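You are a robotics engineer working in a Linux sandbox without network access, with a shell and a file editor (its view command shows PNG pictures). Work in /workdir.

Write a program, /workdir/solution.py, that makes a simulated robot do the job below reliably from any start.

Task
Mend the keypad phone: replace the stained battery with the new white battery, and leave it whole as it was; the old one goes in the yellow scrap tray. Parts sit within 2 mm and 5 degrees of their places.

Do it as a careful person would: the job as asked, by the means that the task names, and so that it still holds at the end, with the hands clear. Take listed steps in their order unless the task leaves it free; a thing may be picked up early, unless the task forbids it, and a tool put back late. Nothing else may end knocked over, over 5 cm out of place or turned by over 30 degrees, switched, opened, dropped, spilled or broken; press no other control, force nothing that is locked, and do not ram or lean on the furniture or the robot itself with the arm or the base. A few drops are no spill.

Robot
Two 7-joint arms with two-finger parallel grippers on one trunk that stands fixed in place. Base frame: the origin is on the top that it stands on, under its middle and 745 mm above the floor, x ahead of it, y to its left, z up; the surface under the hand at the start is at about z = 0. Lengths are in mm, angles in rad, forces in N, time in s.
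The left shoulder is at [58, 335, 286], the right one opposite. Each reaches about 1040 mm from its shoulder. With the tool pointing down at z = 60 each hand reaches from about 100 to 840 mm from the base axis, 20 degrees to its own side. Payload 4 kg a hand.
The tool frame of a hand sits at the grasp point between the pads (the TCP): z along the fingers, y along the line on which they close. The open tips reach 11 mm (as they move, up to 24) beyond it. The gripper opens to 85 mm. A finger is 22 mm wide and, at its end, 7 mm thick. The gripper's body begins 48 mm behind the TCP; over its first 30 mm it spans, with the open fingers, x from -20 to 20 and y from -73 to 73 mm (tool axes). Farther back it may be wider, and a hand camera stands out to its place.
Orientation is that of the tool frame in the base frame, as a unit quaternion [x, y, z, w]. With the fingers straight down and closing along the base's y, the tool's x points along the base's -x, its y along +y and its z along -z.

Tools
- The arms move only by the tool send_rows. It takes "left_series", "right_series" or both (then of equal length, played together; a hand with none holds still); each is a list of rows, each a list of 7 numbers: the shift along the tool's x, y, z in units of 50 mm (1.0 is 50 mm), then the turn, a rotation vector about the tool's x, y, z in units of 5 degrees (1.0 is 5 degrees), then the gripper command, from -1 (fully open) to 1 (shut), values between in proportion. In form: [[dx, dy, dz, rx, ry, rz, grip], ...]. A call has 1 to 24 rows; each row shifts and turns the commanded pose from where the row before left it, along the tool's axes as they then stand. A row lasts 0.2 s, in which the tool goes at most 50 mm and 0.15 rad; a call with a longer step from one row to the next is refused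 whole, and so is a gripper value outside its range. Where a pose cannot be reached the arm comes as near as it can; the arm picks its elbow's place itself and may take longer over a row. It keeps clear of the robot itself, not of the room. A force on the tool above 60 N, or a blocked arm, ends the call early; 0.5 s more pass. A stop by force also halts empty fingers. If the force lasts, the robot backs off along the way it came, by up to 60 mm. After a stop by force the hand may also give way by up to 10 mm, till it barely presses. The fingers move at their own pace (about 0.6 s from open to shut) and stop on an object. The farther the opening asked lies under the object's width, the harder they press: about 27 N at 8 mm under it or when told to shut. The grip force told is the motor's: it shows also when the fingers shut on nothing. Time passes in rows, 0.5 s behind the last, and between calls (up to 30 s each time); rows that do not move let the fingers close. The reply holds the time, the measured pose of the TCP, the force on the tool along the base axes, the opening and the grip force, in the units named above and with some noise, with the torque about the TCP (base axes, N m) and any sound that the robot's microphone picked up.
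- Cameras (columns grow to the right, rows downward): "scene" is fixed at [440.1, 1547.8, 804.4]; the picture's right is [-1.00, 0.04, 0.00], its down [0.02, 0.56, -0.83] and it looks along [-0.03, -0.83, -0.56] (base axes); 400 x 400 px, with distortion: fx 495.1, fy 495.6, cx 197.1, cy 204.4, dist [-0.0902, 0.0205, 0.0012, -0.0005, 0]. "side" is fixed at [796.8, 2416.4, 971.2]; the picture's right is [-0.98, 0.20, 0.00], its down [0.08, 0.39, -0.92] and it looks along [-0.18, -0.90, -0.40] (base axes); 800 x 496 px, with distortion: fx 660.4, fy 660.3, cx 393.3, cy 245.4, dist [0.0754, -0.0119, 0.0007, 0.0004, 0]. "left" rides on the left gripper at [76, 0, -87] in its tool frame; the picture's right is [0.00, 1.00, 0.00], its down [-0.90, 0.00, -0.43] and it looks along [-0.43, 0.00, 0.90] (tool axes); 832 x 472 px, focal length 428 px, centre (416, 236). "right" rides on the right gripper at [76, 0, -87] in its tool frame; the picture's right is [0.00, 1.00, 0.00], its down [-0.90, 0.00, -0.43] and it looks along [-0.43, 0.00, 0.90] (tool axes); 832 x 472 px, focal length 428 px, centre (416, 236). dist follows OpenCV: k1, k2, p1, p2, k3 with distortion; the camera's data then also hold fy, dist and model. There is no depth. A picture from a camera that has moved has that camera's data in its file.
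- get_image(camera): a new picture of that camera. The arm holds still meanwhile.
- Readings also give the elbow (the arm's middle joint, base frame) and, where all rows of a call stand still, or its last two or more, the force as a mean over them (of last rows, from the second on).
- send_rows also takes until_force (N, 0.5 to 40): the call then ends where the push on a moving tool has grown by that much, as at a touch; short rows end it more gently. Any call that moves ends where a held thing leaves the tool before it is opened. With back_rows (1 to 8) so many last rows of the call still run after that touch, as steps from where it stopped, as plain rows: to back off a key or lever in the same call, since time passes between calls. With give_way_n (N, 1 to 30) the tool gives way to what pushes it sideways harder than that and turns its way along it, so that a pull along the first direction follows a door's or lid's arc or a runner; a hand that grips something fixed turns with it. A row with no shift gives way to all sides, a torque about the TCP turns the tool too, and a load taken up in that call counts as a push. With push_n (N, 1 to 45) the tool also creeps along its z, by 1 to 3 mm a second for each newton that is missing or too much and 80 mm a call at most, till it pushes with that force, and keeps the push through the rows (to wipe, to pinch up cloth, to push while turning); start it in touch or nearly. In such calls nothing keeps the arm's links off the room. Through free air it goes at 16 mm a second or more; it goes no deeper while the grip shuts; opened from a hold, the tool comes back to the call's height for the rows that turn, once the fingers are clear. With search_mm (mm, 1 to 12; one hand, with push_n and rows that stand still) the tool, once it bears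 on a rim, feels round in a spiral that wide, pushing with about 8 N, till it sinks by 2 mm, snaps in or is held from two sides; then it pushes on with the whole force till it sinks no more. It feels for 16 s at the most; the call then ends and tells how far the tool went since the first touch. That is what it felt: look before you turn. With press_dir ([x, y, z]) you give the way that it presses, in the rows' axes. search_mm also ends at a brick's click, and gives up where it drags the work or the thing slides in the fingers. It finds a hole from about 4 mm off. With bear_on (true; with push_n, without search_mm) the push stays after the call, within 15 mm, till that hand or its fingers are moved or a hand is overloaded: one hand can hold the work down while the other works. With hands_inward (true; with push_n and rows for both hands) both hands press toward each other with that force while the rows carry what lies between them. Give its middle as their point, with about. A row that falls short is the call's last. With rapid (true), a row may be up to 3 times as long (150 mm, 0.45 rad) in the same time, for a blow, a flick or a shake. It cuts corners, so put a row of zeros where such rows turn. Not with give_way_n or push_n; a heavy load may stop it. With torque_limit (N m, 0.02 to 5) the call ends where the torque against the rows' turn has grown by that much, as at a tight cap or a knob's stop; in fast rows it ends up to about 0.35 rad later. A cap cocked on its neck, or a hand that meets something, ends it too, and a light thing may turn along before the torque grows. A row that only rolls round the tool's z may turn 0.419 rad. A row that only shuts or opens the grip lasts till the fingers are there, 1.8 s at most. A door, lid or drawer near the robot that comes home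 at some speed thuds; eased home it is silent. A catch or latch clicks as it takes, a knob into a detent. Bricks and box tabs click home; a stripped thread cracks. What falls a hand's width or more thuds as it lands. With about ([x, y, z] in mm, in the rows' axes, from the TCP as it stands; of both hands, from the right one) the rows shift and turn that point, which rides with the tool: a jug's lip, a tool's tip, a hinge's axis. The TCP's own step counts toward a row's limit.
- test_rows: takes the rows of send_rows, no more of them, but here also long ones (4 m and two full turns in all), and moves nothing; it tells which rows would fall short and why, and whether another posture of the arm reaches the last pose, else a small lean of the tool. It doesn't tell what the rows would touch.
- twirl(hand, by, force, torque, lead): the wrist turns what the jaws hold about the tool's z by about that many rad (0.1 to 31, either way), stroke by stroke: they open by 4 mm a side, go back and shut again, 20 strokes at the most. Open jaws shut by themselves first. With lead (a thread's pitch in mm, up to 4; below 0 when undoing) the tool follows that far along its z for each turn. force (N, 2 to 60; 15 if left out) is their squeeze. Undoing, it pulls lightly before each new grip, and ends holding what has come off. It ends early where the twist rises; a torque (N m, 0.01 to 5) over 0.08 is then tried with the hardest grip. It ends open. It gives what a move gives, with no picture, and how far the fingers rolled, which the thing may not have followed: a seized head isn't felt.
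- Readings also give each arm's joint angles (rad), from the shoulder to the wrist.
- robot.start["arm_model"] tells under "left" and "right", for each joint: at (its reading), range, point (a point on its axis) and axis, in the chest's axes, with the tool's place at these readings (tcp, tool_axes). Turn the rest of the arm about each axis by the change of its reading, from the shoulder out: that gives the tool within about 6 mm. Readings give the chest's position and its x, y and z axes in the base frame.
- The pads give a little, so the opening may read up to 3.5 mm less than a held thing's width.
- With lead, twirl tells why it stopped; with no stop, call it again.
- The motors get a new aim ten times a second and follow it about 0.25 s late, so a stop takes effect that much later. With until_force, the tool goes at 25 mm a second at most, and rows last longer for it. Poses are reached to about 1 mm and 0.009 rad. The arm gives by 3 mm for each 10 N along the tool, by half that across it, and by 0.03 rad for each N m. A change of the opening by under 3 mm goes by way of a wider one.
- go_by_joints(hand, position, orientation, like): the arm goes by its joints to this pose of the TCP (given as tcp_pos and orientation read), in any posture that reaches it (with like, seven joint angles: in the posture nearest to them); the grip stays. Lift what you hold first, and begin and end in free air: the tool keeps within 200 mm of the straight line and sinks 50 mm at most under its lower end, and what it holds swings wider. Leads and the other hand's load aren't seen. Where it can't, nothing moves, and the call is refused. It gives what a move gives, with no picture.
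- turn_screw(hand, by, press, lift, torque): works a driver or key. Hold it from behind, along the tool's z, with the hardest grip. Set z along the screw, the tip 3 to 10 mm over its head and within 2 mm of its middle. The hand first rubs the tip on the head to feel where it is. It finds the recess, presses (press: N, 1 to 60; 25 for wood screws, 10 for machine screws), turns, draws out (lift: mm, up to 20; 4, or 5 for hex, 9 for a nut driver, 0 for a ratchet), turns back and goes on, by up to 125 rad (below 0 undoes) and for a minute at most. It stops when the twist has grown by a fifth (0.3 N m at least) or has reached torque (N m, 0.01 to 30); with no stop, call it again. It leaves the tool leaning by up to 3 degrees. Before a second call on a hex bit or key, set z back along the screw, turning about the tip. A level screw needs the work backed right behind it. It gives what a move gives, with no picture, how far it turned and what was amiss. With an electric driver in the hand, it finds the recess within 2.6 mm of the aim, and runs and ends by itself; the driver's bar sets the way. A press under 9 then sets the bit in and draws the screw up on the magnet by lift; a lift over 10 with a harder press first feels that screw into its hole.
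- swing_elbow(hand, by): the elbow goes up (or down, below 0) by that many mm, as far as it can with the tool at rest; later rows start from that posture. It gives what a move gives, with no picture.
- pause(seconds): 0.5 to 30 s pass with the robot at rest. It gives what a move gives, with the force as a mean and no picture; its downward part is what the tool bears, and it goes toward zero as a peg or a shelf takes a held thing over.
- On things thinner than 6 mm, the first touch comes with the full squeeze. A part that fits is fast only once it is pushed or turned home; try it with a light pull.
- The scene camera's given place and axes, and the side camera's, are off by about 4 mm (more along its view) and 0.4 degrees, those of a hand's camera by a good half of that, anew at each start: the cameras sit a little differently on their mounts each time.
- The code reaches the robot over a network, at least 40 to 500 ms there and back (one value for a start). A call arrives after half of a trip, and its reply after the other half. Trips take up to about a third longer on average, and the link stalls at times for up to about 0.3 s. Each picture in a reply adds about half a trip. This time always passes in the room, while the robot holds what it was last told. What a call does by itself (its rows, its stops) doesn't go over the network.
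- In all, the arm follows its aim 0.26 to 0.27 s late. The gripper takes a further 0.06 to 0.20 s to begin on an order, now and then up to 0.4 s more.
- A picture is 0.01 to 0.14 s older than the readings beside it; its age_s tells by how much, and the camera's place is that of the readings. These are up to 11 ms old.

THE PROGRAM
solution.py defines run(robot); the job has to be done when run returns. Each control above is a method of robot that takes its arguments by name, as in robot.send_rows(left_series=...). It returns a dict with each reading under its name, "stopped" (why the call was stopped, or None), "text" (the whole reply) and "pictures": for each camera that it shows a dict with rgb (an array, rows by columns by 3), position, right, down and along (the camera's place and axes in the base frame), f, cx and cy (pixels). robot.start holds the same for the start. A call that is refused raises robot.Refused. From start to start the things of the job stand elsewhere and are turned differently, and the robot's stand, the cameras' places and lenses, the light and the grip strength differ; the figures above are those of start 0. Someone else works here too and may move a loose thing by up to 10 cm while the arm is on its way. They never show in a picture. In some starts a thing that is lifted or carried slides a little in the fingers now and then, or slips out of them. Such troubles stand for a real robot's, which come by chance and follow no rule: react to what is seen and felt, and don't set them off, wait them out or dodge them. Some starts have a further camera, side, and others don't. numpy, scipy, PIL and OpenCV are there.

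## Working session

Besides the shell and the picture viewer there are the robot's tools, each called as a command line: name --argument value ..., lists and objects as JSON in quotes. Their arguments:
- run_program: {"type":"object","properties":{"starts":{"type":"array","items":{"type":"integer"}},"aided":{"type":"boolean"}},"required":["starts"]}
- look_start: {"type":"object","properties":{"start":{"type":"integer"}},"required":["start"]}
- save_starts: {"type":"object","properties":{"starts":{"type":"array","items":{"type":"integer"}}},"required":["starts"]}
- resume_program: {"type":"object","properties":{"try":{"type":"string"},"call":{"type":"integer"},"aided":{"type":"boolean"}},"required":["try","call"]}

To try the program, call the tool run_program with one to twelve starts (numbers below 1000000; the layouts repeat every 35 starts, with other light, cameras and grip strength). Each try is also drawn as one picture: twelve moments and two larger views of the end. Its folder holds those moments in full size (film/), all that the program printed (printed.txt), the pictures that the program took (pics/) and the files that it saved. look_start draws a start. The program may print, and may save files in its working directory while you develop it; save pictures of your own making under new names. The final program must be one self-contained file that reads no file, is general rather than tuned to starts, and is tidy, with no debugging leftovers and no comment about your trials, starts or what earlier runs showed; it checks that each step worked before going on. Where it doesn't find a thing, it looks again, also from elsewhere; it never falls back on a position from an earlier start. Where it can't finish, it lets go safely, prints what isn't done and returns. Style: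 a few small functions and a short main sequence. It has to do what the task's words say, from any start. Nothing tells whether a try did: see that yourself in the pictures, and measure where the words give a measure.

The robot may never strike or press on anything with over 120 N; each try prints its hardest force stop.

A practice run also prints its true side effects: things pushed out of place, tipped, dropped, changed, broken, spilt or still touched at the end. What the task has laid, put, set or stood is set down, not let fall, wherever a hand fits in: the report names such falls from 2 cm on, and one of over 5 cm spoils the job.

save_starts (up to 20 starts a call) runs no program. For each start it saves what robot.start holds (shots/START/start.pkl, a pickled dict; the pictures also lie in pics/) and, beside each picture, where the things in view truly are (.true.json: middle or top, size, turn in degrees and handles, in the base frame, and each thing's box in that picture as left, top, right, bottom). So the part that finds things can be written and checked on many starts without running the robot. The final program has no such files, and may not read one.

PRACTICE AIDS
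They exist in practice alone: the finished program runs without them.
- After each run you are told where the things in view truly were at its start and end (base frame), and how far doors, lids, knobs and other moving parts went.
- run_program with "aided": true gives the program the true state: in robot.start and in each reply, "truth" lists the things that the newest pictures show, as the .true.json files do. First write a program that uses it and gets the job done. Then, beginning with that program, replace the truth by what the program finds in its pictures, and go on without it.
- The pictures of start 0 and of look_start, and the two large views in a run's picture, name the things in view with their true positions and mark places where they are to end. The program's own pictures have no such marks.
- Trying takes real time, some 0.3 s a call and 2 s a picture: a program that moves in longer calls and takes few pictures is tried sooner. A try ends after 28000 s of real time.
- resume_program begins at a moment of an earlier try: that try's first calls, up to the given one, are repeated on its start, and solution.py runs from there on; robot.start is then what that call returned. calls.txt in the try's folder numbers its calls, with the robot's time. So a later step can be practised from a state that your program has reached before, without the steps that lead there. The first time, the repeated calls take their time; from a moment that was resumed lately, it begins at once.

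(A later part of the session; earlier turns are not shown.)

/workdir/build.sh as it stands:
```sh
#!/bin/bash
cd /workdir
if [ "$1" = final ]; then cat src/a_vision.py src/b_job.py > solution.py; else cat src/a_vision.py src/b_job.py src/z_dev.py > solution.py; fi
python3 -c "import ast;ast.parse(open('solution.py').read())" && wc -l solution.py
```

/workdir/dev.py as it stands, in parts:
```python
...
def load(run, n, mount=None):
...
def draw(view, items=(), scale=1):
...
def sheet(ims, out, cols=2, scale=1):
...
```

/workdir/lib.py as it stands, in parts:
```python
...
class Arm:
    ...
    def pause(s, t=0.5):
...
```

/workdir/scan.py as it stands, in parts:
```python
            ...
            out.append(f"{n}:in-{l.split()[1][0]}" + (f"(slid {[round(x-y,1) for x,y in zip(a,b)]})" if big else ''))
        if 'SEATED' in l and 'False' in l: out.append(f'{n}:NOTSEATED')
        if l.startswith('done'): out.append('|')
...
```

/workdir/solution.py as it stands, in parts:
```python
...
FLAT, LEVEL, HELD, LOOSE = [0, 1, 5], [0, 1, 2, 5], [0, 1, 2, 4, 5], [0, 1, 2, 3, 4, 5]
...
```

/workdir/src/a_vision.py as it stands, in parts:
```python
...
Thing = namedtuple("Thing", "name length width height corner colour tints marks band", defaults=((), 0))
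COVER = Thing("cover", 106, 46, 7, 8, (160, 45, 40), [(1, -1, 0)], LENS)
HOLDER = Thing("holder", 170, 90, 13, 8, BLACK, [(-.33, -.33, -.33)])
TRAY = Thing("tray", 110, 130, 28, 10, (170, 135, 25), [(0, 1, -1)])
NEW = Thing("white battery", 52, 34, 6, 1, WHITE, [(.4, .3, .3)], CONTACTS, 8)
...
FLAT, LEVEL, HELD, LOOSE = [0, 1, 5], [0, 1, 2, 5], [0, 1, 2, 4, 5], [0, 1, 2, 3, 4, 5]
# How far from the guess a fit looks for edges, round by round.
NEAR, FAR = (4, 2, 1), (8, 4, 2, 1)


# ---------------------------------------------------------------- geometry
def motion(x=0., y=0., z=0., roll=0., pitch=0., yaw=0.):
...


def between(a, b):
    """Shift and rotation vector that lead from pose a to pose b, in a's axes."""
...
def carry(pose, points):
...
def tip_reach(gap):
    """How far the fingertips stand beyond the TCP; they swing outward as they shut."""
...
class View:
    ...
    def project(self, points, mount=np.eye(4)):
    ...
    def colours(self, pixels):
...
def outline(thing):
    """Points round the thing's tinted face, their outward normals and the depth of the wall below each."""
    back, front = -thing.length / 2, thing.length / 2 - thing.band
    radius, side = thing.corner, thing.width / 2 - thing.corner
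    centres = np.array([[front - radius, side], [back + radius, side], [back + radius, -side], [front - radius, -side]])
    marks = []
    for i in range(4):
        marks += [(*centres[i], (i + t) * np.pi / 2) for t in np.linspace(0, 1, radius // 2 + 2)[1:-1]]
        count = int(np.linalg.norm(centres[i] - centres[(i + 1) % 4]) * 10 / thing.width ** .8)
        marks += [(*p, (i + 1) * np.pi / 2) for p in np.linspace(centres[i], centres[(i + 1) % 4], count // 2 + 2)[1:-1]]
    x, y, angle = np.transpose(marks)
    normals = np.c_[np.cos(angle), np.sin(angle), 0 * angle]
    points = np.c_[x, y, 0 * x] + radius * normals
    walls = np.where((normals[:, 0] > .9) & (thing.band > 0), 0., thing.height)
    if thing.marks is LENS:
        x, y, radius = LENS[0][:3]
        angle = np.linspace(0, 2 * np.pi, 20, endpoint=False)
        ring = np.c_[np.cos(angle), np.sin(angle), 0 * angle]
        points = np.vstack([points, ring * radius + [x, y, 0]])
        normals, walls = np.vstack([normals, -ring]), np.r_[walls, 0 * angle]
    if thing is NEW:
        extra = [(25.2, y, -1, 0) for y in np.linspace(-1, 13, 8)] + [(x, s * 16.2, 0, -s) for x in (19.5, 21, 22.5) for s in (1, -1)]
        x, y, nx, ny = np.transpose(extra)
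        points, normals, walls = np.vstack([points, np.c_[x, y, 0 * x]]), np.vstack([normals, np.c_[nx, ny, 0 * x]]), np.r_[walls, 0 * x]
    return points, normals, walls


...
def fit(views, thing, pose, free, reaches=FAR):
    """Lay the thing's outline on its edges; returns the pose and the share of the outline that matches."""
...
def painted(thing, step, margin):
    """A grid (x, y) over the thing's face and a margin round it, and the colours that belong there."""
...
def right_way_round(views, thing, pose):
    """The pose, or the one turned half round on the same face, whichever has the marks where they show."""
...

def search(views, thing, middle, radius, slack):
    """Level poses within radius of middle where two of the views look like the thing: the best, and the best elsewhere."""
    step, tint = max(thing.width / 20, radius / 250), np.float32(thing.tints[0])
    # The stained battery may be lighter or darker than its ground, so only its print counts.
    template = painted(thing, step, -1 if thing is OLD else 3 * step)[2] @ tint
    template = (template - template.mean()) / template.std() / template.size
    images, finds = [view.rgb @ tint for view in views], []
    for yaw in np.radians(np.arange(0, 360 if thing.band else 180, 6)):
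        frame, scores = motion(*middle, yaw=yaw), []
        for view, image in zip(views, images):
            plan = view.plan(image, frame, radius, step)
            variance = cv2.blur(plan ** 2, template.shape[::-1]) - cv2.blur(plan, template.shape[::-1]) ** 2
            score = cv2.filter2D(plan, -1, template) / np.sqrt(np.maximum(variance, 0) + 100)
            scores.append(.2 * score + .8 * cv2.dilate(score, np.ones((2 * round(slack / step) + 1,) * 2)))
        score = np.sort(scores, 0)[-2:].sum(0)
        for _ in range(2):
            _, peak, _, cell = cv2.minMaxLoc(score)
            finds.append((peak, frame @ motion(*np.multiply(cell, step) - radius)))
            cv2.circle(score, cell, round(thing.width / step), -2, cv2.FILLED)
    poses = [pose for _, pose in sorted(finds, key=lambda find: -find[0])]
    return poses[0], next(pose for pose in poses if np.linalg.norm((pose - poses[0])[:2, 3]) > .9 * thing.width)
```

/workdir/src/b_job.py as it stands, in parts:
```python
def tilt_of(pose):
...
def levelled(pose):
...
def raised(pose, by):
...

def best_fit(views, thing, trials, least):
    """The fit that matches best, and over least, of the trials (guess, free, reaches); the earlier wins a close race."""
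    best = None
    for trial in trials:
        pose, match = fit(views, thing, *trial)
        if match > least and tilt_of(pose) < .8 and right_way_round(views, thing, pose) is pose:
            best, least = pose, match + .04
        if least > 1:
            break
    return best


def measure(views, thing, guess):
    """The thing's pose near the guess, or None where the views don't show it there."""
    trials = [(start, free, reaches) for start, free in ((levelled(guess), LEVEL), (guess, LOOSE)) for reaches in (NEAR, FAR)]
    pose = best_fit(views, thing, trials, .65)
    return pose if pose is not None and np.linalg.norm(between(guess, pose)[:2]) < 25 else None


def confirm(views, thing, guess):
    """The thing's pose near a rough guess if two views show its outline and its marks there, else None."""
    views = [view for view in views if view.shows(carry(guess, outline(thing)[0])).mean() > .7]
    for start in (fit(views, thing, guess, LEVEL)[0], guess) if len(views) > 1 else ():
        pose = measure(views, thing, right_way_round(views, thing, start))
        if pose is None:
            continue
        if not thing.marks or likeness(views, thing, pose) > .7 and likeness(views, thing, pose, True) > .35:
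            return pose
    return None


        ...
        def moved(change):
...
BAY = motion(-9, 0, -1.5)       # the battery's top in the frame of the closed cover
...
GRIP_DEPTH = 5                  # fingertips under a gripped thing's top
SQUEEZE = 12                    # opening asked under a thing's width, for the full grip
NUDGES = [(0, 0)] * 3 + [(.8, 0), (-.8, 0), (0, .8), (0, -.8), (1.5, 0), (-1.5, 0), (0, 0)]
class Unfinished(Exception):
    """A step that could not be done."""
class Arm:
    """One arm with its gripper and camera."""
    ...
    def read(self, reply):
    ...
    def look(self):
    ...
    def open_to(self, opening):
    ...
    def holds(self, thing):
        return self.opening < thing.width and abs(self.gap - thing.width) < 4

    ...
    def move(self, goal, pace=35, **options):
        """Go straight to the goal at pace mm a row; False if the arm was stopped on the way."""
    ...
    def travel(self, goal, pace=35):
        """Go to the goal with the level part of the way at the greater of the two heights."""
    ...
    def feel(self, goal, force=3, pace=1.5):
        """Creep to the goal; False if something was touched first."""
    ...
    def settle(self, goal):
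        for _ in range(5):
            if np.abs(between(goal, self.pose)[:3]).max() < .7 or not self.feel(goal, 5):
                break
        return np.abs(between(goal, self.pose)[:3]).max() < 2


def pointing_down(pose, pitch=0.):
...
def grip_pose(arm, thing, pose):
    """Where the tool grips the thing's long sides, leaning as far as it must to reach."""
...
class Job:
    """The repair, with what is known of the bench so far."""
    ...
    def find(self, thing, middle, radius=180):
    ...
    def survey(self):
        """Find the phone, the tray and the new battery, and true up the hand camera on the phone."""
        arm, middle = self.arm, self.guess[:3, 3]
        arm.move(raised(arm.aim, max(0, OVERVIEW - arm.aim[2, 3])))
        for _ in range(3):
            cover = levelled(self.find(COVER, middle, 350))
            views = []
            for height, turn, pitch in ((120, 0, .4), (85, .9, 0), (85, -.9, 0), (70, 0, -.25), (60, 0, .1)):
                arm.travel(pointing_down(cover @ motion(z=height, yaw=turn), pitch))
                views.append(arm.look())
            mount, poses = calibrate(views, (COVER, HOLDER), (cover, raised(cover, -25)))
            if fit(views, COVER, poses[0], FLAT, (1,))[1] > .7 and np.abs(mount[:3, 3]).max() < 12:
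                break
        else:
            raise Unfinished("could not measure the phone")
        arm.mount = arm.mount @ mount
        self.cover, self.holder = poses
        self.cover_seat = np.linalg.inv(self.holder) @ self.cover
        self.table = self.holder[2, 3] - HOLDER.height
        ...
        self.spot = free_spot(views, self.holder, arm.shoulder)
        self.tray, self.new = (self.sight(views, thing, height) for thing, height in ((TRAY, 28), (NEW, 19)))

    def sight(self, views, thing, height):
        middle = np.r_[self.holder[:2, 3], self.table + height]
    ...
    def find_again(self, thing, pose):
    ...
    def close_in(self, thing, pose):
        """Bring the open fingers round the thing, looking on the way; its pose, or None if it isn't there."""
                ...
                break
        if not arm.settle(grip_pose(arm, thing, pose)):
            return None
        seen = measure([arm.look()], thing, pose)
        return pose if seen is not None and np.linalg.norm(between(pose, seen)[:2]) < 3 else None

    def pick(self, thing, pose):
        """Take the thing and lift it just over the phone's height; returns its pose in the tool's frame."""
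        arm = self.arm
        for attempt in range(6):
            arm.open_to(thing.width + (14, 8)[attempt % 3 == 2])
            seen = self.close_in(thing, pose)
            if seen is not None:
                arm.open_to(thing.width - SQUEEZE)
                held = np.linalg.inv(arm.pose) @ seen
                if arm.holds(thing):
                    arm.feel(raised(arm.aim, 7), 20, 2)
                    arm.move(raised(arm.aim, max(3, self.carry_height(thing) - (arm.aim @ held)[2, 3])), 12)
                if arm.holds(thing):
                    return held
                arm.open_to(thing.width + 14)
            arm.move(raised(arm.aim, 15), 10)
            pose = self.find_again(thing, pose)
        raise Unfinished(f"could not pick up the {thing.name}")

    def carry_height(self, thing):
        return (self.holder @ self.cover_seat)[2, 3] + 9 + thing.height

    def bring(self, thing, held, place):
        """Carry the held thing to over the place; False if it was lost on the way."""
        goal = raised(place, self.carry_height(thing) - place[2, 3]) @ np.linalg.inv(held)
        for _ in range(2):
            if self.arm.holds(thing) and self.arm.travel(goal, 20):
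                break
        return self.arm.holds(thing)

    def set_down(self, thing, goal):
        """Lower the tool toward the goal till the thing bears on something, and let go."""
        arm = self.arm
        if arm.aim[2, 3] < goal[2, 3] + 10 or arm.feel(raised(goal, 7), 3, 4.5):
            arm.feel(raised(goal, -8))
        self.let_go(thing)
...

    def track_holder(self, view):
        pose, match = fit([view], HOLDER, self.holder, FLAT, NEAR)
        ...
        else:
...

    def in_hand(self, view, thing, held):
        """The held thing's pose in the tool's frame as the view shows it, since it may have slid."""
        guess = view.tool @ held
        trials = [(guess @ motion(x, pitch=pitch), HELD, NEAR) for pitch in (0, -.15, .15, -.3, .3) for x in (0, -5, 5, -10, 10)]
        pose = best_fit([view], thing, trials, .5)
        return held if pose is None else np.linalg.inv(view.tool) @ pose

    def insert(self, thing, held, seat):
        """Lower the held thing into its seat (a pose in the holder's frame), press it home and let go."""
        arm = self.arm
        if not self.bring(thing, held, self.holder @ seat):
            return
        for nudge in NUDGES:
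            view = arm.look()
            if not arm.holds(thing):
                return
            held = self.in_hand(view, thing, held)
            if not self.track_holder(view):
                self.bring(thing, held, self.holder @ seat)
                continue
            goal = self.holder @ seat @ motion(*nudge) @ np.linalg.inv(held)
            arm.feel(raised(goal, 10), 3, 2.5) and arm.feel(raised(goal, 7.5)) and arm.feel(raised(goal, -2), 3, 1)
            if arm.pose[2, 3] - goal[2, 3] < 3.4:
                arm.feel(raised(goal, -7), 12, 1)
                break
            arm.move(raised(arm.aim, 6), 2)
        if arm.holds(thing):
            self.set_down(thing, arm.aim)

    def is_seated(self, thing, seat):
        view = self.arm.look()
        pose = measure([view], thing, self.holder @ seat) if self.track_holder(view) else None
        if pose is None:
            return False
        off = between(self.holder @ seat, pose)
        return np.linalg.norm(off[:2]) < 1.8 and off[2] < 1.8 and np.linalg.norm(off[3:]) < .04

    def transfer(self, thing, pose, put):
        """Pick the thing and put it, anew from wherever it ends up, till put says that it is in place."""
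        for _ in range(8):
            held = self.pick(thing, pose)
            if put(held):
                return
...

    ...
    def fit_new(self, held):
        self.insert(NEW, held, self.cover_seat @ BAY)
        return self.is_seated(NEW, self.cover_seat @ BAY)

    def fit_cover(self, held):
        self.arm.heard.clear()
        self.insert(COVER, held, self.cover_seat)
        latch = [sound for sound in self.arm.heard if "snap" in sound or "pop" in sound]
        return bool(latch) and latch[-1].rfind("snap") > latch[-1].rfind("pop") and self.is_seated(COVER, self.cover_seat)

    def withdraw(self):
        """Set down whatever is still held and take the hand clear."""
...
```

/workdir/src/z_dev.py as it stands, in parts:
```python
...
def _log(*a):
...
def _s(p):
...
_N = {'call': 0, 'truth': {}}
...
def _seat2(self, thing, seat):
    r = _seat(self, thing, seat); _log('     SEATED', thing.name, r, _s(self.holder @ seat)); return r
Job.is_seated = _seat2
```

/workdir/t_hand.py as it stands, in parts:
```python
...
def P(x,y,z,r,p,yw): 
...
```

```bash
cd /workdir && python3 - <<'E'
a=open('src/a_vision.py').read()
a=a.replace(a[a.index('    if thing is NEW:\n        extra'):a.index('    return points, normals, walls')],'')
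a=a.replace('''TRAY = Thing(''','''REST = Thing("battery rest", 84, 60, 13, 5, (55, 85, 115), [(-1, 0, 1)])
TRAY = Thing(''')
a=a.replace('''def search(views''','''def fine_print(view, thing, pose, margin=0):
    """The fine detail that the view shows on the thing's face and a margin round it, free of shadows."""
    x, y, _ = painted(thing, GRAIN, margin - 1)
    pixels = view.project(carry(pose, np.dstack([x, y, 0 * x]).reshape(-1, 3))).reshape(*x.shape, 2)
    shade = np.log(view.colours(pixels).clip(0).mean(2) + 20)
    return shade - cv2.GaussianBlur(shade, (0, 0), 3)


def follow(view, thing, guess, known):
    """The pose near the guess at which the view shows the held thing's known print, or None."""
    def peak(pose, margin):
        scores = cv2.matchTemplate(fine_print(view, thing, pose, margin), known, cv2.TM_CCOEFF_NORMED)
        _, score, _, cell = cv2.minMaxLoc(scores)
        return score, pose @ motion(*np.multiply(cell, GRAIN) - margin)

    starts = [guess @ motion(z=z, pitch=pitch) for z in (-3, 0) for pitch in np.linspace(-.4, .4, 9)]
    _, pose = max((peak(start, 12) for start in starts), key=lambda find: find[0])
    probes = np.eye(6)[HELD] * [.2, .2, .2, .005, .005, .005]
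    for _ in range(12):
        slopes = [fine_print(view, thing, pose @ motion(*probe)) - fine_print(view, thing, pose @ motion(*-probe))
                  for probe in probes]
        parts = np.reshape(slopes + [fine_print(view, thing, pose)], (len(probes) + 1, -1))
        *step, gain = np.linalg.lstsq(parts.T, known.ravel(), rcond=None)[0]
        pose = pose @ motion(*2 * np.array(step) @ probes / max(gain, .3))
    return pose if peak(pose, 0)[0] > .75 else None


def search(views''')
a=a.replace('''NEAR, FAR = (4, 2, 1), (8, 4, 2, 1)
''','''NEAR, FAR = (4, 2, 1), (8, 4, 2, 1)
GRAIN = .4      # the size of a cell in a picture of a thing's print
''')
open('src/a_vision.py','w').write(a)

b=open('src/b_job.py').read()
old=b[b.index('def best_fit('):b.index('def confirm(')]
b=b.replace(old,'''def measure(views, thing, guess):
    """The thing's pose near the guess, or None where the views don't show it there; a level one is preferred."""
    best, least = None, .65
    for start, free in ((levelled(guess), LEVEL), (guess, LOOSE)):
        for reaches in (NEAR, FAR):
            pose, match = fit(views, thing, start, free, reaches) if least < 1 else (None, 0)
            if match > least and tilt_of(pose) < .8 and right_way_round(views, thing, pose) is pose:
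                best, least = pose, match + .04
    return best if best is not None and np.linalg.norm(between(guess, best)[:2]) < 25 else None


''')
b=b.replace("return self.opening < thing.width and abs(self.gap - thing.width) < 4","return self.opening == thing.width - SQUEEZE and abs(self.gap - thing.width) < 4")
b=b.replace('''                break
        return np.abs(between(goal, self.pose)[:3]).max() < 2
''','''                break
''')
old=b[b.index('        if not arm.settle(grip_pose'):b.index('    def carry_height')]
b=b.replace(old,'''        arm.settle(grip_pose(arm, thing, pose))
        view = arm.look()
        seen, self.print = measure([view], thing, pose), fine_print(view, thing, pose)
        return pose if seen is not None and np.linalg.norm(between(pose, seen)[:2]) < 3 else None

    def lift(self, thing, pose):
        """Grip the thing and lift it just over the phone's height; its pose in the tool's frame, or None."""
        arm = self.arm
        arm.open_to(thing.width - SQUEEZE)
        held = np.linalg.inv(arm.pose) @ pose
        if arm.holds(thing):
            arm.feel(raised(arm.aim, 7), 20, 2)
            arm.move(raised(arm.aim, max(3, self.carry_height(thing) - (arm.aim @ held)[2, 3])), 12)
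        if arm.holds(thing):
            return held
        arm.open_to(thing.width + 14)
        return None

    def drag_clear(self, thing, pose):
        """Slide a hemmed-in thing away from its neighbours, with the shut fingertips on its top."""
        arm = self.arm
        others = [(HOLDER, self.holder), (TRAY, self.tray), (REST, self.rest), (COVER, self.cover)]

        def room(shift):
            points = carry(shift @ pose, outline(thing)[0])
            return min((abs(carry(np.linalg.inv(place), points)[:, :2]) - [other.length / 2, other.width / 2]).max(1).min()
                       for other, place in others if other is not thing)

        shift = max((motion(25 * np.cos(way), 25 * np.sin(way)) for way in np.radians(np.arange(0, 360, 20))), key=room)
        tips = grip_pose(arm, thing, pose) @ motion(z=tip_reach(thing.width) - tip_reach(0) - GRIP_DEPTH)
        arm.open_to(0)
        arm.travel(raised(tips, 15))
        if not arm.feel(raised(tips, -6)):
            arm.move(shift @ arm.aim, 2.5, push_n=4)
            arm.aim = arm.pose
        arm.move(raised(arm.aim, 30), 10)
        arm.open_to(thing.width + 14)

    def pick(self, thing, pose):
        """Take the thing, with the fingers closer to it or after dragging it clear where they meet something."""
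        arm, bumps = self.arm, 0
        for _ in range(10):
            arm.open_to(thing.width + (14, 7)[bumps % 2])
            seen = self.close_in(thing, pose)
            blocked = seen is not None and np.abs(between(grip_pose(arm, thing, seen), arm.pose)[:3]).max() > 2
            held = None if seen is None or blocked else self.lift(thing, seen)
            if held is not None:
                return held
            arm.move(raised(arm.aim, 20), 10)
            bumps += blocked
            if blocked and bumps % 2 == 0:
                self.drag_clear(thing, seen)
            pose = seen if blocked and bumps % 2 else self.find_again(thing, pose)
        raise Unfinished(f"could not pick up the {thing.name}")

''')
old=b[b.index('        guess = view.tool @ held\n'):b.index('    def insert(')]
b=b.replace(old,'''        guess = view.tool @ held
        pose = measure([view], thing, guess) if thing is COVER else follow(view, thing, guess, self.print)
        return held if pose is None else np.linalg.inv(view.tool) @ pose

''')
b=b.replace('''for thing, height in ((TRAY, 28), (NEW, 19)))
''','''for thing, height in ((TRAY, 28), (NEW, 19)))
        self.rest = self.new
''')
open('src/b_job.py','w').write(b)
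E
cat > src/y_resume.py <<'E'


def run(robot):
    job = Job.__new__(Job)
    st = dict(robot.start)
    job.arm = Arm.__new__(Arm); a = job.arm
    a.robot, a.hand, a.shoulder = robot, 'left', np.array([58., 335, 286])
    a.mount, a.opening, a.heard, a.readings = motion(.82, 2.16, -.02, *np.radians([.06, -.21, .08])), 48, [], {}
    a.read(robot.pause(seconds=.5)); a.aim = a.pose
    job.holder = motion(463.01, 519.91, 13.92, yaw=np.radians(44.76))
    job.cover_seat = np.linalg.inv(job.holder) @ motion(463.05, 520.01, 39.06, yaw=np.radians(44.77))
    job.table = .92
    job.cover = job.spot = motion(345.87, 575.56, 7.92, yaw=np.radians(44.76))
    job.tray = motion(325.24, 396.39, 28, yaw=np.radians(44.75))
    job.rest = motion(466.43, 668.15, 19.66, yaw=np.radians(58))
    job.new = motion(448, 612, 9, yaw=np.radians(29))
    job.transfer(NEW, job.new, job.fit_new)
    job.transfer(COVER, job.cover, job.fit_cover)
    job.withdraw()
E
./build.sh && cat src/y_resume.py >> solution.py
```

```text
810 solution.py
```

resume_program --try "014_start20" --call 94 --aided true

```text
start 20: the program crashed; ended at 938 s after 577 calls; force stops 0; side effects: none; picture: runs/015_start20/film.png
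truly, at the start (base frame, mm): white battery middle [466.0, 668.0, 16.0], turned -122.0 degrees; keypad phone middle [463.0, 520.0, 30.0], turned -135.0 degrees; red battery cover middle [463.0, 520.0, 35.0], turned -135.0 degrees; yellow scrap tray top [325.0, 396.0, 4.0], turned -135.0 degrees; iron phone holder middle [463.0, 520.0, 15.0], turned -135.0 degrees; battery rest middle [466.0, 668.0, 7.0], turned -122.0 degrees; battery leaflet middle [653.0, 372.0, 133.0], turned -134.0 degrees; scrap tray middle [325.0, 396.0, 14.0], turned -135.0 degrees
truly, at the end (base frame, mm): white battery middle [453.0, 512.0, 39.0], turned -135.0 degrees; keypad phone middle [463.0, 520.0, 30.0], turned -135.0 degrees; red battery cover middle [346.0, 575.0, 4.0], turned -135.0 degrees; stained battery middle [386.0, 449.0, 11.0], turned -135.0 degrees; yellow scrap tray top [325.0, 396.0, 4.0], turned -135.0 degrees; iron phone holder middle [463.0, 520.0, 15.0], turned -135.0 degrees; battery rest middle [466.0, 668.0, 7.0], turned -122.0 degrees; battery leaflet middle [653.0, 372.0, 133.0], turned -134.0 degrees; scrap tray middle [325.0, 396.0, 14.0], turned -135.0 degrees
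Traceback (most recent call last):
  File "solution.py", line 827, in run
    job.transfer(NEW, job.new, job.fit_new)
    ~~~~~~~~~~~~^^^^^^^^^^^^^^^^^^^^^^^^^^^
  File "solution.py", line 678, in transfer
    raise Unfinished(f"could not put the {thing.name} in its place")
<run_path>.Unfinished: could not put the white battery in its place
```

```bash
cd /workdir && awk '/FIT/{last=$0; next} {if(last!=""){print last; last=""}; print}' runs/015_start20/log.txt | cut -c1-190 | sed -n '1,110p'
```

```text
  1 t151.7 open_to<pick n1 517.1 568.6 283.6 -0.0 -19.7 44.7 f 1 gap 48.5 
  2 t153.4 travel<close_in<pick n5 448.3 613.9 284.1 0.4 0.0 29.0 f 1 gap 48.5 
  3 t155.3 travel<close_in<pick n6 451.0 614.8 79.4 0.3 0.1 29.0 f 0 gap 48.5 
  4 LOOK close_in<pick 
     FIT white battery [4] free6 match 0.36 [463.10 606.47 11.59 31.21 -15.36 45.30] TRUE [466.0, 668.0, 16.0] -122.0 0
  5 t157.2 pick n3 450.3 614.2 97.5 0.2 -0.1 28.9 f 1 gap 48.5 
  6 t158.3 travel<find<find_again<pick n2 448.2 611.6 157.8 0.2 -0.1 28.9 f 1 gap 48.5 
  7 t159.6 travel<find<find_again<pick n3 448.8 613.2 157.7 0.2 -20.0 28.7 f 1 gap 48.5 
  8 LOOK find<find_again<pick 
  9 t161.2 travel<find<find_again<pick n3 449.0 613.7 229.0 0.4 -20.1 28.6 f 1 gap 48.5 
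  10 t162.1 travel<find<find_again<pick n1 449.0 613.8 229.0 0.3 -20.1 28.7 f 1 gap 48.5 
  11 LOOK find<find_again<pick 
     FIT white battery [8, 11] free4 match 1.00 [466.23 667.97 19.50 0.00 0.00 58.07] TRUE [466.0, 668.0, 16.0] -122.0 0
  12 t165.0 open_to<pick n1 449.0 613.7 228.9 0.3 -20.1 28.7 f 1 gap 48.5 
  13 t167.1 travel<close_in<pick n7 467.7 669.0 229.5 -0.1 0.1 58.2 f 2 gap 48.5 
  14 t168.6 travel<close_in<pick n4 468.6 669.3 89.5 0.1 -0.2 58.2 f 1 gap 48.5 
  15 LOOK close_in<pick 
     FIT white battery [15] free4 match 1.00 [466.35 667.89 19.36 0.00 0.00 58.02] TRUE [466.0, 668.0, 16.0] -122.0 0
  16 t171.4 feel<close_in<pick n9 468.1 667.5 52.4 0.1 -0.2 58.2 f 0 gap 48.5 
  17 LOOK close_in<pick 
     FIT white battery [15, 17] free4 match 1.00 [466.31 667.92 19.33 0.00 0.00 57.97] TRUE [466.0, 668.0, 16.0] -122.0 0
  18 t173.6 feel<close_in<pick n6 467.6 668.5 37.3 0.1 -0.1 57.8 f 1 gap 48.5 
  19 t174.4 feel<settle<close_in<pick n1 466.3 668.8 38.4 0.1 -0.1 57.8 f 1 gap 48.5 
  20 t175.3 feel<settle<close_in<pick n1 467.0 667.8 37.9 -0.1 -0.1 57.8 f 1 gap 48.5 
  21 LOOK close_in<pick 
     FIT white battery [21] free6 match 0.93 [465.91 667.63 18.97 0.21 0.36 57.84] TRUE [466.0, 668.0, 16.0] -122.0 0
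  22 t177.0 open_to<lift<pick n1 467.2 667.9 37.9 0.1 -0.1 57.8 f 1 gap 33.8 
  23 t178.5 feel<lift<pick n4 467.2 667.9 43.6 0.1 -0.1 57.8 f 0 gap 33.8 
  24 t179.8 lift<pick n3 465.9 668.6 72.8 0.1 -0.2 57.8 f 1 gap 33.8 
  25 t182.1 travel<bring<insert<fit_new n8 459.2 513.3 74.0 0.0 0.1 44.8 f 1 gap 33.8 
  26 LOOK insert<fit_new 
     INHAND white battery [-0.82 -0.18 18.79 -0.10 0.21 0.25] was [-0.48 -0.73 18.57 -0.10 -0.06 -0.17]
     FIT holder [26] free3 match 0.94 [460.56 517.37 13.92 0.00 0.00 44.73] TRUE [463.0, 520.0, 15.0] -135.0 0
  27 t185.6 feel<insert<fit_new n3 454.9 513.4 67.8 -0.0 0.3 44.8 f 0 gap 33.8 
  28 t186.9 feel<insert<fit_new n3 454.6 511.3 63.9 0.0 0.1 45.3 f 1 gap 33.8 
  29 t188.8 feel<insert<fit_new n10 454.8 511.1 61.3 -0.0 0.3 45.3 f 1 gap 33.8 ['stopped in row 6 TOUCH']
  30 t190.3 insert<fit_new n4 454.3 510.3 66.2 0.0 0.1 45.3 f 1 gap 33.8 
  31 LOOK insert<fit_new 
     INHAND white battery [-0.86 0.18 18.66 -0.10 0.23 0.22] was [-0.82 -0.18 18.79 -0.10 0.21 0.25]
     FIT holder [31] free3 match 0.94 [460.47 517.07 13.92 0.00 0.00 44.71] TRUE [463.0, 520.0, 15.0] -135.0 0
  32 t193.2 feel<insert<fit_new n1 454.7 511.0 65.8 0.0 0.1 44.8 f 1 gap 33.8 
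  33 t194.3 feel<insert<fit_new n2 455.9 511.4 63.3 0.1 0.2 44.8 f 1 gap 33.8 
  34 t196.1 feel<insert<fit_new n10 454.9 512.2 61.4 0.1 0.2 44.8 f 1 gap 33.8 ['stopped in row 5 TOUCH']
  35 t197.6 insert<fit_new n4 454.6 512.1 67.6 0.0 0.1 44.8 f 0 gap 33.8 
  36 LOOK insert<fit_new 
     INHAND white battery [-0.74 -0.08 18.87 -0.10 0.21 0.23] was [-0.86 0.18 18.66 -0.10 0.23 0.22]
     FIT holder [36] free3 match 0.94 [460.55 517.16 13.92 0.00 0.00 44.73] TRUE [463.0, 520.0, 15.0] -135.0 0
  37 t200.6 feel<insert<fit_new n1 454.6 510.9 65.7 0.3 0.2 45.2 f 2 gap 33.8 
  38 t201.7 feel<insert<fit_new n2 455.3 511.5 64.7 0.2 0.3 45.2 f 0 gap 33.8 
  39 t203.7 feel<insert<fit_new n10 455.1 511.3 61.6 0.2 0.3 45.2 f 1 gap 33.8 ['stopped in row 7 TOUCH']
  40 t205.0 insert<fit_new n3 455.6 510.9 67.5 0.2 0.3 45.2 f 1 gap 33.8 
  41 LOOK insert<fit_new 
     INHAND white battery [-0.37 0.15 19.15 -0.10 0.26 0.25] was [-0.74 -0.08 18.87 -0.10 0.21 0.23]
     FIT holder [41] free3 match 0.94 [460.46 517.19 13.92 0.00 0.00 44.72] TRUE [463.0, 520.0, 15.0] -135.0 0
  42 t208.0 feel<insert<fit_new n1 455.2 511.9 66.7 -0.0 0.5 44.8 f 1 gap 33.8 
  43 t209.1 feel<insert<fit_new n2 454.3 512.5 62.7 -0.0 0.5 44.8 f 1 gap 33.8 
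  44 t210.6 feel<insert<fit_new n9 454.5 512.4 61.2 -0.0 0.5 44.8 f 1 gap 33.8 ['stopped in row 4 TOUCH']
  45 t212.1 insert<fit_new n4 454.0 512.1 67.0 -0.0 0.5 44.8 f 1 gap 33.8 
  46 LOOK insert<fit_new 
     INHAND white battery [-0.68 -0.18 18.54 -0.10 0.27 0.25] was [-0.37 0.15 19.15 -0.10 0.26 0.25]
     FIT holder [46] free3 match 0.94 [460.32 517.27 13.92 0.00 0.00 44.70] TRUE [463.0, 520.0, 15.0] -135.0 0
  47 t215.2 feel<insert<fit_new n1 454.5 510.7 65.6 0.1 -0.0 44.8 f 0 gap 33.8 
  48 t216.2 feel<insert<fit_new n2 454.4 510.6 64.5 0.1 -0.0 45.3 f 1 gap 33.8 
  49 t217.8 feel<insert<fit_new n10 454.4 510.6 61.6 0.1 -0.0 45.3 f 1 gap 33.8 ['stopped in row 5 TOUCH']
  50 t219.1 insert<fit_new n3 453.8 511.5 67.1 0.1 -0.0 45.3 f 0 gap 33.8 
  51 LOOK insert<fit_new 
     INHAND white battery [-0.58 -0.33 18.53 -0.10 0.23 0.25] was [-0.68 -0.18 18.54 -0.10 0.27 0.25]
     FIT holder [51] free3 match 0.94 [460.27 517.29 13.92 0.00 0.00 44.71] TRUE [463.0, 520.0, 15.0] -135.0 0
  52 t222.1 feel<insert<fit_new n1 453.4 512.7 65.5 -0.0 0.5 44.8 f 1 gap 33.8 
  53 t223.2 feel<insert<fit_new n2 454.4 512.3 63.2 -0.0 0.5 44.8 f 0 gap 33.8 
  54 t224.8 feel<insert<fit_new n10 454.4 511.4 61.5 -0.0 0.5 44.8 f 1 gap 33.8 ['stopped in row 4 TOUCH']
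  55 t226.2 insert<fit_new n4 454.3 511.1 68.1 -0.0 0.5 44.8 f 1 gap 33.8 
  56 LOOK insert<fit_new 
     INHAND white battery [-0.76 -0.31 18.54 -0.10 0.26 0.27] was [-0.58 -0.33 18.53 -0.10 0.23 0.25]
     FIT holder [56] free3 match 0.94 [460.23 517.40 13.92 0.00 0.00 44.70] TRUE [463.0, 520.0, 15.0] -135.0 0
  57 t229.2 feel<insert<fit_new n1 454.1 511.4 65.1 0.7 0.1 45.3 f 2 gap 33.8 
  58 t230.2 feel<insert<fit_new n2 455.8 511.4 64.1 0.1 -0.0 44.8 f 0 gap 33.8 
  59 t231.7 feel<insert<fit_new n10 455.8 511.6 61.6 0.1 -0.0 44.8 f 1 gap 33.8 ['stopped in row 4 TOUCH']
  60 t232.9 insert<fit_new n3 456.5 511.0 67.4 0.1 -0.0 44.8 f 1 gap 33.8 
  61 LOOK insert<fit_new 
     INHAND white battery [-1.00 0.12 18.43 -0.10 0.24 0.24] was [-0.76 -0.31 18.54 -0.10 0.26 0.27]
     FIT holder [61] free3 match 0.94 [460.09 517.02 13.92 0.00 0.00 44.70] TRUE [463.0, 520.0, 15.0] -135.0 0
  62 t235.8 feel<insert<fit_new n1 456.0 513.1 65.6 -0.2 0.7 45.3 f 1 gap 33.8 
  63 t236.9 feel<insert<fit_new n2 455.2 511.8 63.6 -0.0 0.3 45.3 f 1 gap 33.8 
  64 t238.6 feel<insert<fit_new n10 455.3 511.7 61.3 -0.0 0.3 45.3 f 1 gap 33.8 ['stopped in row 5 TOUCH']
  65 t240.1 insert<fit_new n4 454.0 511.9 66.9 0.2 0.4 45.0 f 1 gap 33.8 
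  66 LOOK insert<fit_new 
     INHAND white battery [-0.48 -0.16 18.82 -0.10 0.32 0.30] was [-1.00 0.12 18.43 -0.10 0.24 0.24]
     FIT holder [66] free3 match 0.94 [460.36 517.34 13.92 0.00 0.00 44.72] TRUE [463.0, 520.0, 15.0] -135.0 0
  67 t243.1 feel<insert<fit_new n1 453.7 510.9 66.5 0.2 0.4 45.0 f 0 gap 33.8 
  68 t244.2 feel<insert<fit_new n2 453.8 510.8 63.5 0.2 0.4 45.0 f 0 gap 33.8 
  69 t246.0 feel<insert<fit_new n10 453.6 510.9 61.5 0.2 0.4 45.0 f 1 gap 33.8 ['stopped in row 5 TOUCH']
  70 t247.4 insert<fit_new n4 453.2 510.0 68.2 0.2 0.3 45.0 f 1 gap 33.8 
  71 LOOK insert<fit_new 
     INHAND white battery [-0.83 -0.13 18.96 -0.10 0.14 0.32] was [-0.48 -0.16 18.82 -0.10 0.32 0.30]
     FIT holder [71] free3 match 0.94 [460.64 517.51 13.92 0.00 0.00 44.72] TRUE [463.0, 520.0, 15.0] -135.0 0
  72 t250.3 feel<insert<fit_new n1 454.8 512.5 66.1 0.1 -0.0 45.0 f 1 gap 33.8 
  73 t251.4 feel<insert<fit_new n2 454.9 511.5 64.9 0.1 -0.1 45.0 f 1 gap 33.8 
  74 t253.3 feel<insert<fit_new n10 455.5 511.3 61.6 0.1 -0.1 45.0 f 1 gap 33.8 ['stopped in row 6 TOUCH']
  75 t254.6 insert<fit_new n3 455.8 511.7 65.5 0.1 -0.1 44.9 f 0 gap 33.8 
  76 t256.6 feel<set_down<insert<fit_new n6 455.1 511.0 61.7 0.1 -0.1 45.0 f 0 gap 33.8 ['stopped in row 6 TOUCH']
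  77 t258.2 open_to<let_go<set_down<insert<fit_new n1 455.8 511.9 61.5 0.1 -0.1 44.9 f 1 gap 46.0 
  78 t259.6 let_go<set_down<insert<fit_new n3 456.2 510.9 101.7 0.1 0.3 44.9 f 1 gap 46.0 
  79 LOOK is_seated<fit_new 
     FIT white battery [79] free6 match 1.00 [454.87 512.01 40.78 0.09 6.01 45.38] TRUE [455.0, 511.0, 37.0] -134.0 6
     SEATED white battery False [455.16 512.36 37.56 0.00 0.00 44.77]
  80 t261.0 travel<find<find_again n2 456.5 512.3 164.0 0.0 0.0 44.9 f 1 gap 46.0 
  81 t262.3 travel<find<find_again n3 455.3 512.3 163.4 0.2 -19.8 44.9 f 0 gap 46.0 
  82 LOOK find<find_again 
  83 t263.9 travel<find<find_again n3 456.0 511.3 233.4 0.1 -19.9 44.9 f 1 gap 46.0 
```

View /workdir/runs/015_start20/film.png

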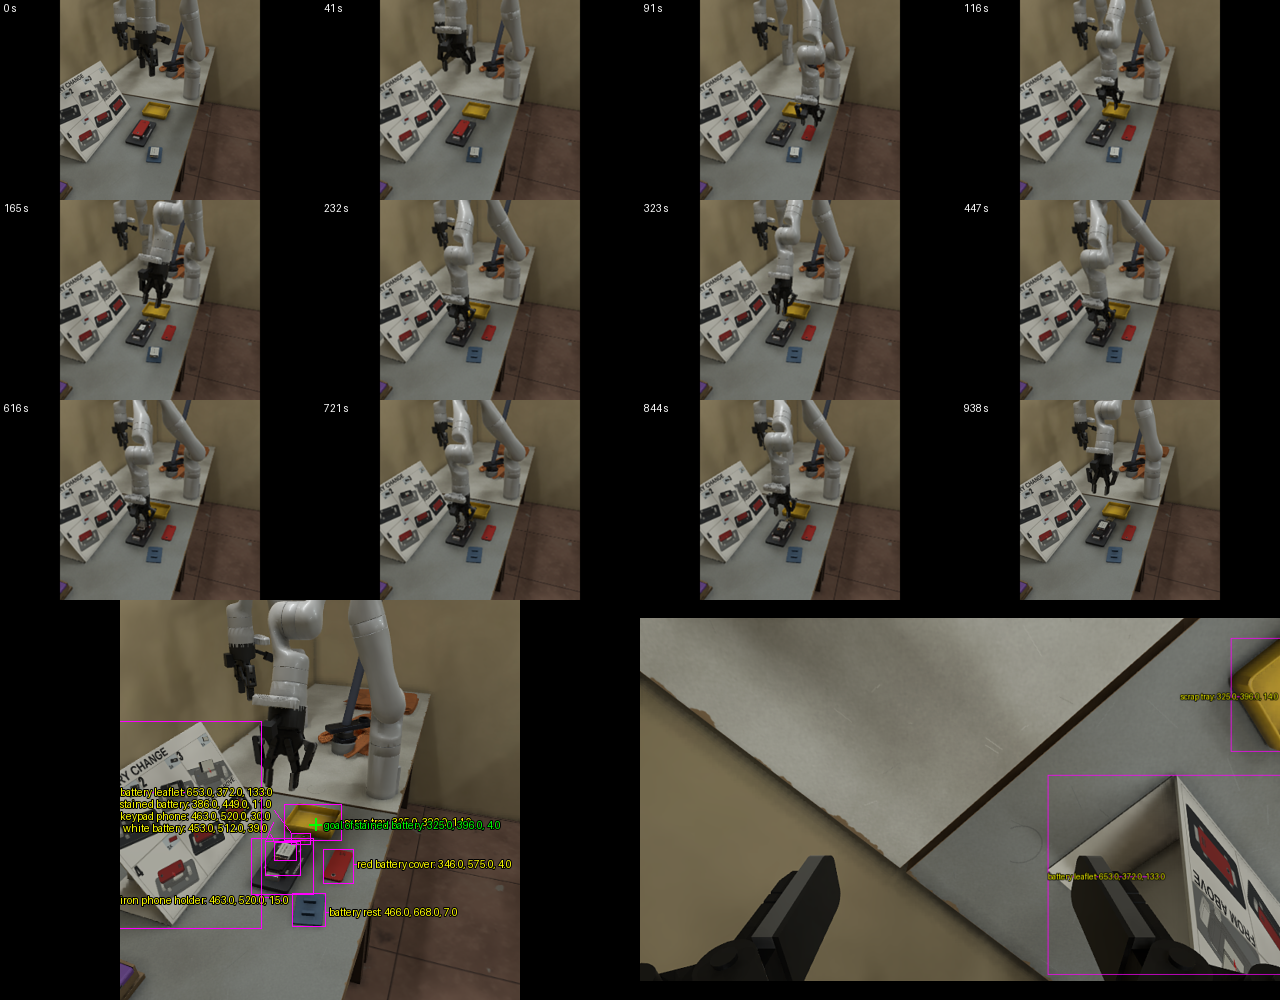

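```bash
cd /workdir && ls runs/015_start20/pics | head -5; ls runs/015_start20/pics | wc -l;  ls runs/015_start20/v*.pkl | wc -l; python3 - <<'E'
from dev import *
from t_hand import P
v=load('015_start20',26); w=load('014_start18',102)
sheet([draw(v,[(HOLDER,P(460.56,517.37,13.92,0,0,44.73))],1),draw(w,[(HOLDER,P(462.26,518.52,13.68,0,0,44.93))],1)],'v1.png')
E
grep -h CAL runs/014_*/log.txt | cut -c1-170; grep -B3 -A6 "113 " runs/014_start2/log.txt | cut -c1-150
```

```text
121_left.json
121_left.png
125_left.json
125_left.png
128_left.json
256
128
     CAL [1.42 0.66 -2.48 0.10 0.05 -0.21] ['[625.58 -428.51 37.37 0.00 0.00 -44.98]', '[625.55 -428.45 12.17 0.00 0.00 -44.99]']
     CAL [2.31 -1.97 2.09 0.19 -0.33 0.18] ['[463.28 520.49 38.56 0.00 0.00 44.89]', '[463.20 520.37 13.28 0.00 0.00 44.88]']
     CAL [-0.28 -0.90 -1.06 0.02 0.25 -0.22] ['[462.89 520.28 38.89 0.00 0.00 45.10]', '[462.92 520.18 13.73 0.00 0.00 45.08]']
     CAL [-1.60 -0.24 5.51 -0.06 -0.06 0.10] ['[463.04 519.57 38.55 0.00 0.00 44.99]', '[462.98 519.42 13.42 0.00 0.00 44.96]']
     CAL [-0.01 2.62 -2.98 -0.38 -0.01 -0.07] ['[463.44 519.58 39.16 0.00 0.00 44.94]', '[463.34 519.54 14.06 0.00 0.00 44.92]']
     CAL [-0.45 0.77 -1.27 -0.06 -0.22 0.00] ['[463.29 520.05 38.10 0.00 0.00 45.05]', '[463.21 520.09 13.06 0.00 0.00 45.05]']
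     CAL [-0.87 1.67 -0.68 0.19 0.05 -0.29] ['[462.83 519.36 38.95 0.00 0.00 45.02]', '[462.81 519.32 13.68 0.00 0.00 45.00]']
     CAL [-0.54 -0.78 -7.31 -0.32 -0.09 -0.11] ['[463.80 519.88 39.00 0.00 0.00 44.96]', '[463.75 519.91 13.86 0.00 0.00 44.98]']
     CAL [0.24 -0.03 -2.18 -0.14 0.33 0.15] ['[462.37 519.76 38.96 0.00 0.00 44.98]', '[462.44 519.69 13.62 0.00 0.00 44.95]']
     CAL [0.82 2.16 -0.02 0.06 -0.21 0.08] ['[463.05 520.01 39.06 0.00 0.00 44.77]', '[463.01 519.91 13.92 0.00 0.00 44.76]']
     CAL [-1.43 0.31 0.80 -0.24 0.09 0.22] ['[463.23 519.61 38.61 0.00 0.00 44.94]', '[463.14 519.37 13.48 0.00 0.00 44.92]']
     CAL [0.69 2.54 4.29 0.44 0.05 -0.18] ['[463.18 519.79 38.84 0.00 0.00 45.07]', '[463.09 519.87 13.62 0.00 0.00 45.07]']
     FIT cover [111] free6 match 0.04 [346.94 577.35 9.58 -0.37 0.45 47.43] TRUE [416.0, 604.0, 4.0] -134.0 0
     FIT cover [111] free6 match 0.05 [355.77 598.18 40.25 -0.15 -37.52 33.33] TRUE [416.0, 604.0, 4.0] -134.0 0
  112 t168.3 pick n2 348.2 573.3 88.3 -0.2 -0.2 44.9 f 0 gap 59.9 
  113 t169.4 travel<find<find_again<pick n2 348.0 574.9 149.1 -0.2 -0.4 44.9 f 1 gap 59.9 
  114 t170.6 travel<find<find_again<pick n3 347.7 573.0 148.1 -0.2 -20.1 44.8 f 1 gap 59.9 
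  115 LOOK find<find_again<pick 
  116 t172.1 travel<find<find_again<pick n3 348.7 571.9 218.8 -0.4 -20.2 44.9 f 1 gap 59.9 
  117 t173.0 travel<find<find_again<pick n1 348.6 572.0 218.8 -0.2 -20.2 44.8 f 1 gap 59.9 
  118 LOOK find<find_again<pick 
     FIT cover [115, 118] free4 match 1.00 [430.96 611.26 8.18 0.00 0.00 45.75] TRUE [431.0, 611.0, 4.0] -134.0 0
```

View /workdir/v1.png

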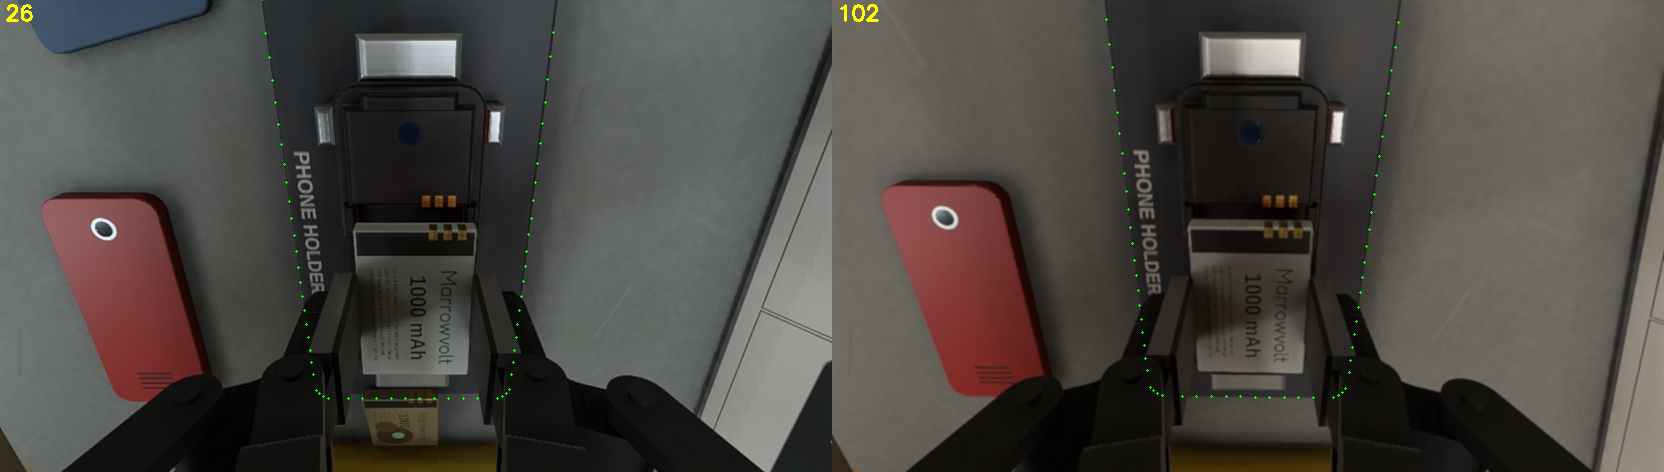

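```bash
cd /workdir && python3 - <<'E'
b=open('src/b_job.py').read()
old=b[b.index('    def track_holder('):b.index('    def in_hand(')]
b=b.replace(old,'''    def find_holder(self):
        """Look for the holder anew, and take over its place if it has been moved."""
        pose = levelled(self.find(HOLDER, self.holder[:3, 3]))
        pose = min(pose, pose @ motion(yaw=np.pi), key=lambda way: abs(between(self.holder, way)[5]))
        if np.linalg.norm(between(self.holder, pose)[[0, 1, 5]] * [1, 1, 50]) > 1.5:
            self.holder = raised(pose, self.holder[2, 3] - pose[2, 3])

    def holder_stands(self, view):
        pose, match = fit([view], HOLDER, self.holder, FLAT, NEAR)
        return match > .45 and np.linalg.norm(between(self.holder, pose)[:2]) < 5

''')
old=b[b.index('    def insert('):b.index('    def transfer(')]
b=b.replace(old,'''    def insert(self, thing, held, seat):
        """Lower the held thing into its seat (a pose in the holder's frame), press it home and let go; True if it sits."""
        arm, sunk = self.arm, False
        if not self.bring(thing, held, self.holder @ seat):
            return False
        if not self.holder_stands(arm.look()):
            self.find_holder()
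            self.bring(thing, held, self.holder @ seat)
        for nudge in NUDGES:
            view = arm.look()
            if not arm.holds(thing):
                return False
            held = self.in_hand(view, thing, held)
            goal = self.holder @ seat @ motion(*nudge) @ np.linalg.inv(held)
            arm.feel(raised(goal, 10), 3, 2.5) and arm.feel(raised(goal, 7.5)) and arm.feel(raised(goal, -2), 3, 1)
            sunk = arm.pose[2, 3] - goal[2, 3] < 3.4
            if sunk:
                arm.feel(raised(goal, -7), 12, 1)
                break
            arm.move(raised(arm.aim, 6), 2)
        if arm.holds(thing):
            self.set_down(thing, arm.aim)
        if not sunk:
            self.find_holder()
            return False
        return self.is_seated(thing, self.holder @ seat)

    def is_seated(self, thing, seat):
        pose = measure([self.arm.look()], thing, seat)
        if pose is None:
            return False
        off = between(seat, pose)
        return np.linalg.norm(off[:2]) < 1.8 and off[2] < 1.8 and np.linalg.norm(off[3:]) < .04

''')
b=b.replace('''        self.insert(NEW, held, self.cover_seat @ BAY)
        return self.is_seated(NEW, self.cover_seat @ BAY)
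''','''        return self.insert(NEW, held, self.cover_seat @ BAY)
''')
b=b.replace('''        self.insert(COVER, held, self.cover_seat)
''','''        seated = self.insert(COVER, held, self.cover_seat)
''')
b=b.replace('''        return bool(latch) and latch[-1].rfind("snap") > latch[-1].rfind("pop") and self.is_seated(COVER, self.cover_seat)''','''        return seated and bool(latch) and latch[-1].rfind("snap") > latch[-1].rfind("pop")''')
open('src/b_job.py','w').write(b)
z=open('src/z_dev.py').read()
z=z.replace("_s(self.holder @ seat))","_s(seat))")
open('src/z_dev.py','w').write(z)
E
cat > src/y_drop.py <<'E'


# ---- practice harness: lets go of each part once, somewhere on its carry
_rng = np.random.default_rng(int(_tm.time() * 1000) % 2**31)
_bring, _transfer = Job.bring, Job.transfer
def _transfer2(self, thing, pose, put):
    self.drop_next = True
    return _transfer(self, thing, pose, put)
def _bring2(self, thing, held, place):
    if self.drop_next:
        self.drop_next = False
        arm = self.arm
        goal = raised(place, self.carry_height(thing) - place[2, 3]) @ np.linalg.inv(held)
        path = arm.path(goal, 20)
        steps = [between(a, b) for a, b in zip(path, path[1:])][:24]
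        k = int(_rng.integers(0, max(1, len(steps) - 1)))
        steps = steps[:k + 3]
        rows = [[*map(float, s / ([50] * 3 + [np.radians(5)] * 3)), 1 - 2 * (arm.opening if i < k else thing.width + 8) / 85] for i, s in enumerate(steps)]
        r = arm.read(arm.robot.send_rows(**{arm.hand + "_series": rows})); _N['call'] += 1
        arm.aim = arm.pose
        arm.open_to(arm.opening)
        _log('     DROPPED', thing.name, k, len(path) - 1)
    return _bring(self, thing, held, place)
Job.bring, Job.transfer = _bring2, _transfer2
E
sed -i "s/        if 'SEATED' in l and/        if 'DROPPED' in l: out.append(f'{n}:DROP-' + l.split()[1][0])\n        if 'open_to<drag_clear' in l and 'gap 0' in l: out.append(f'{n}:DRAG')\n        if 'SEATED' in l and/" scan.py
./build.sh && cat src/y_drop.py >> solution.py
```

```text
814 solution.py
```

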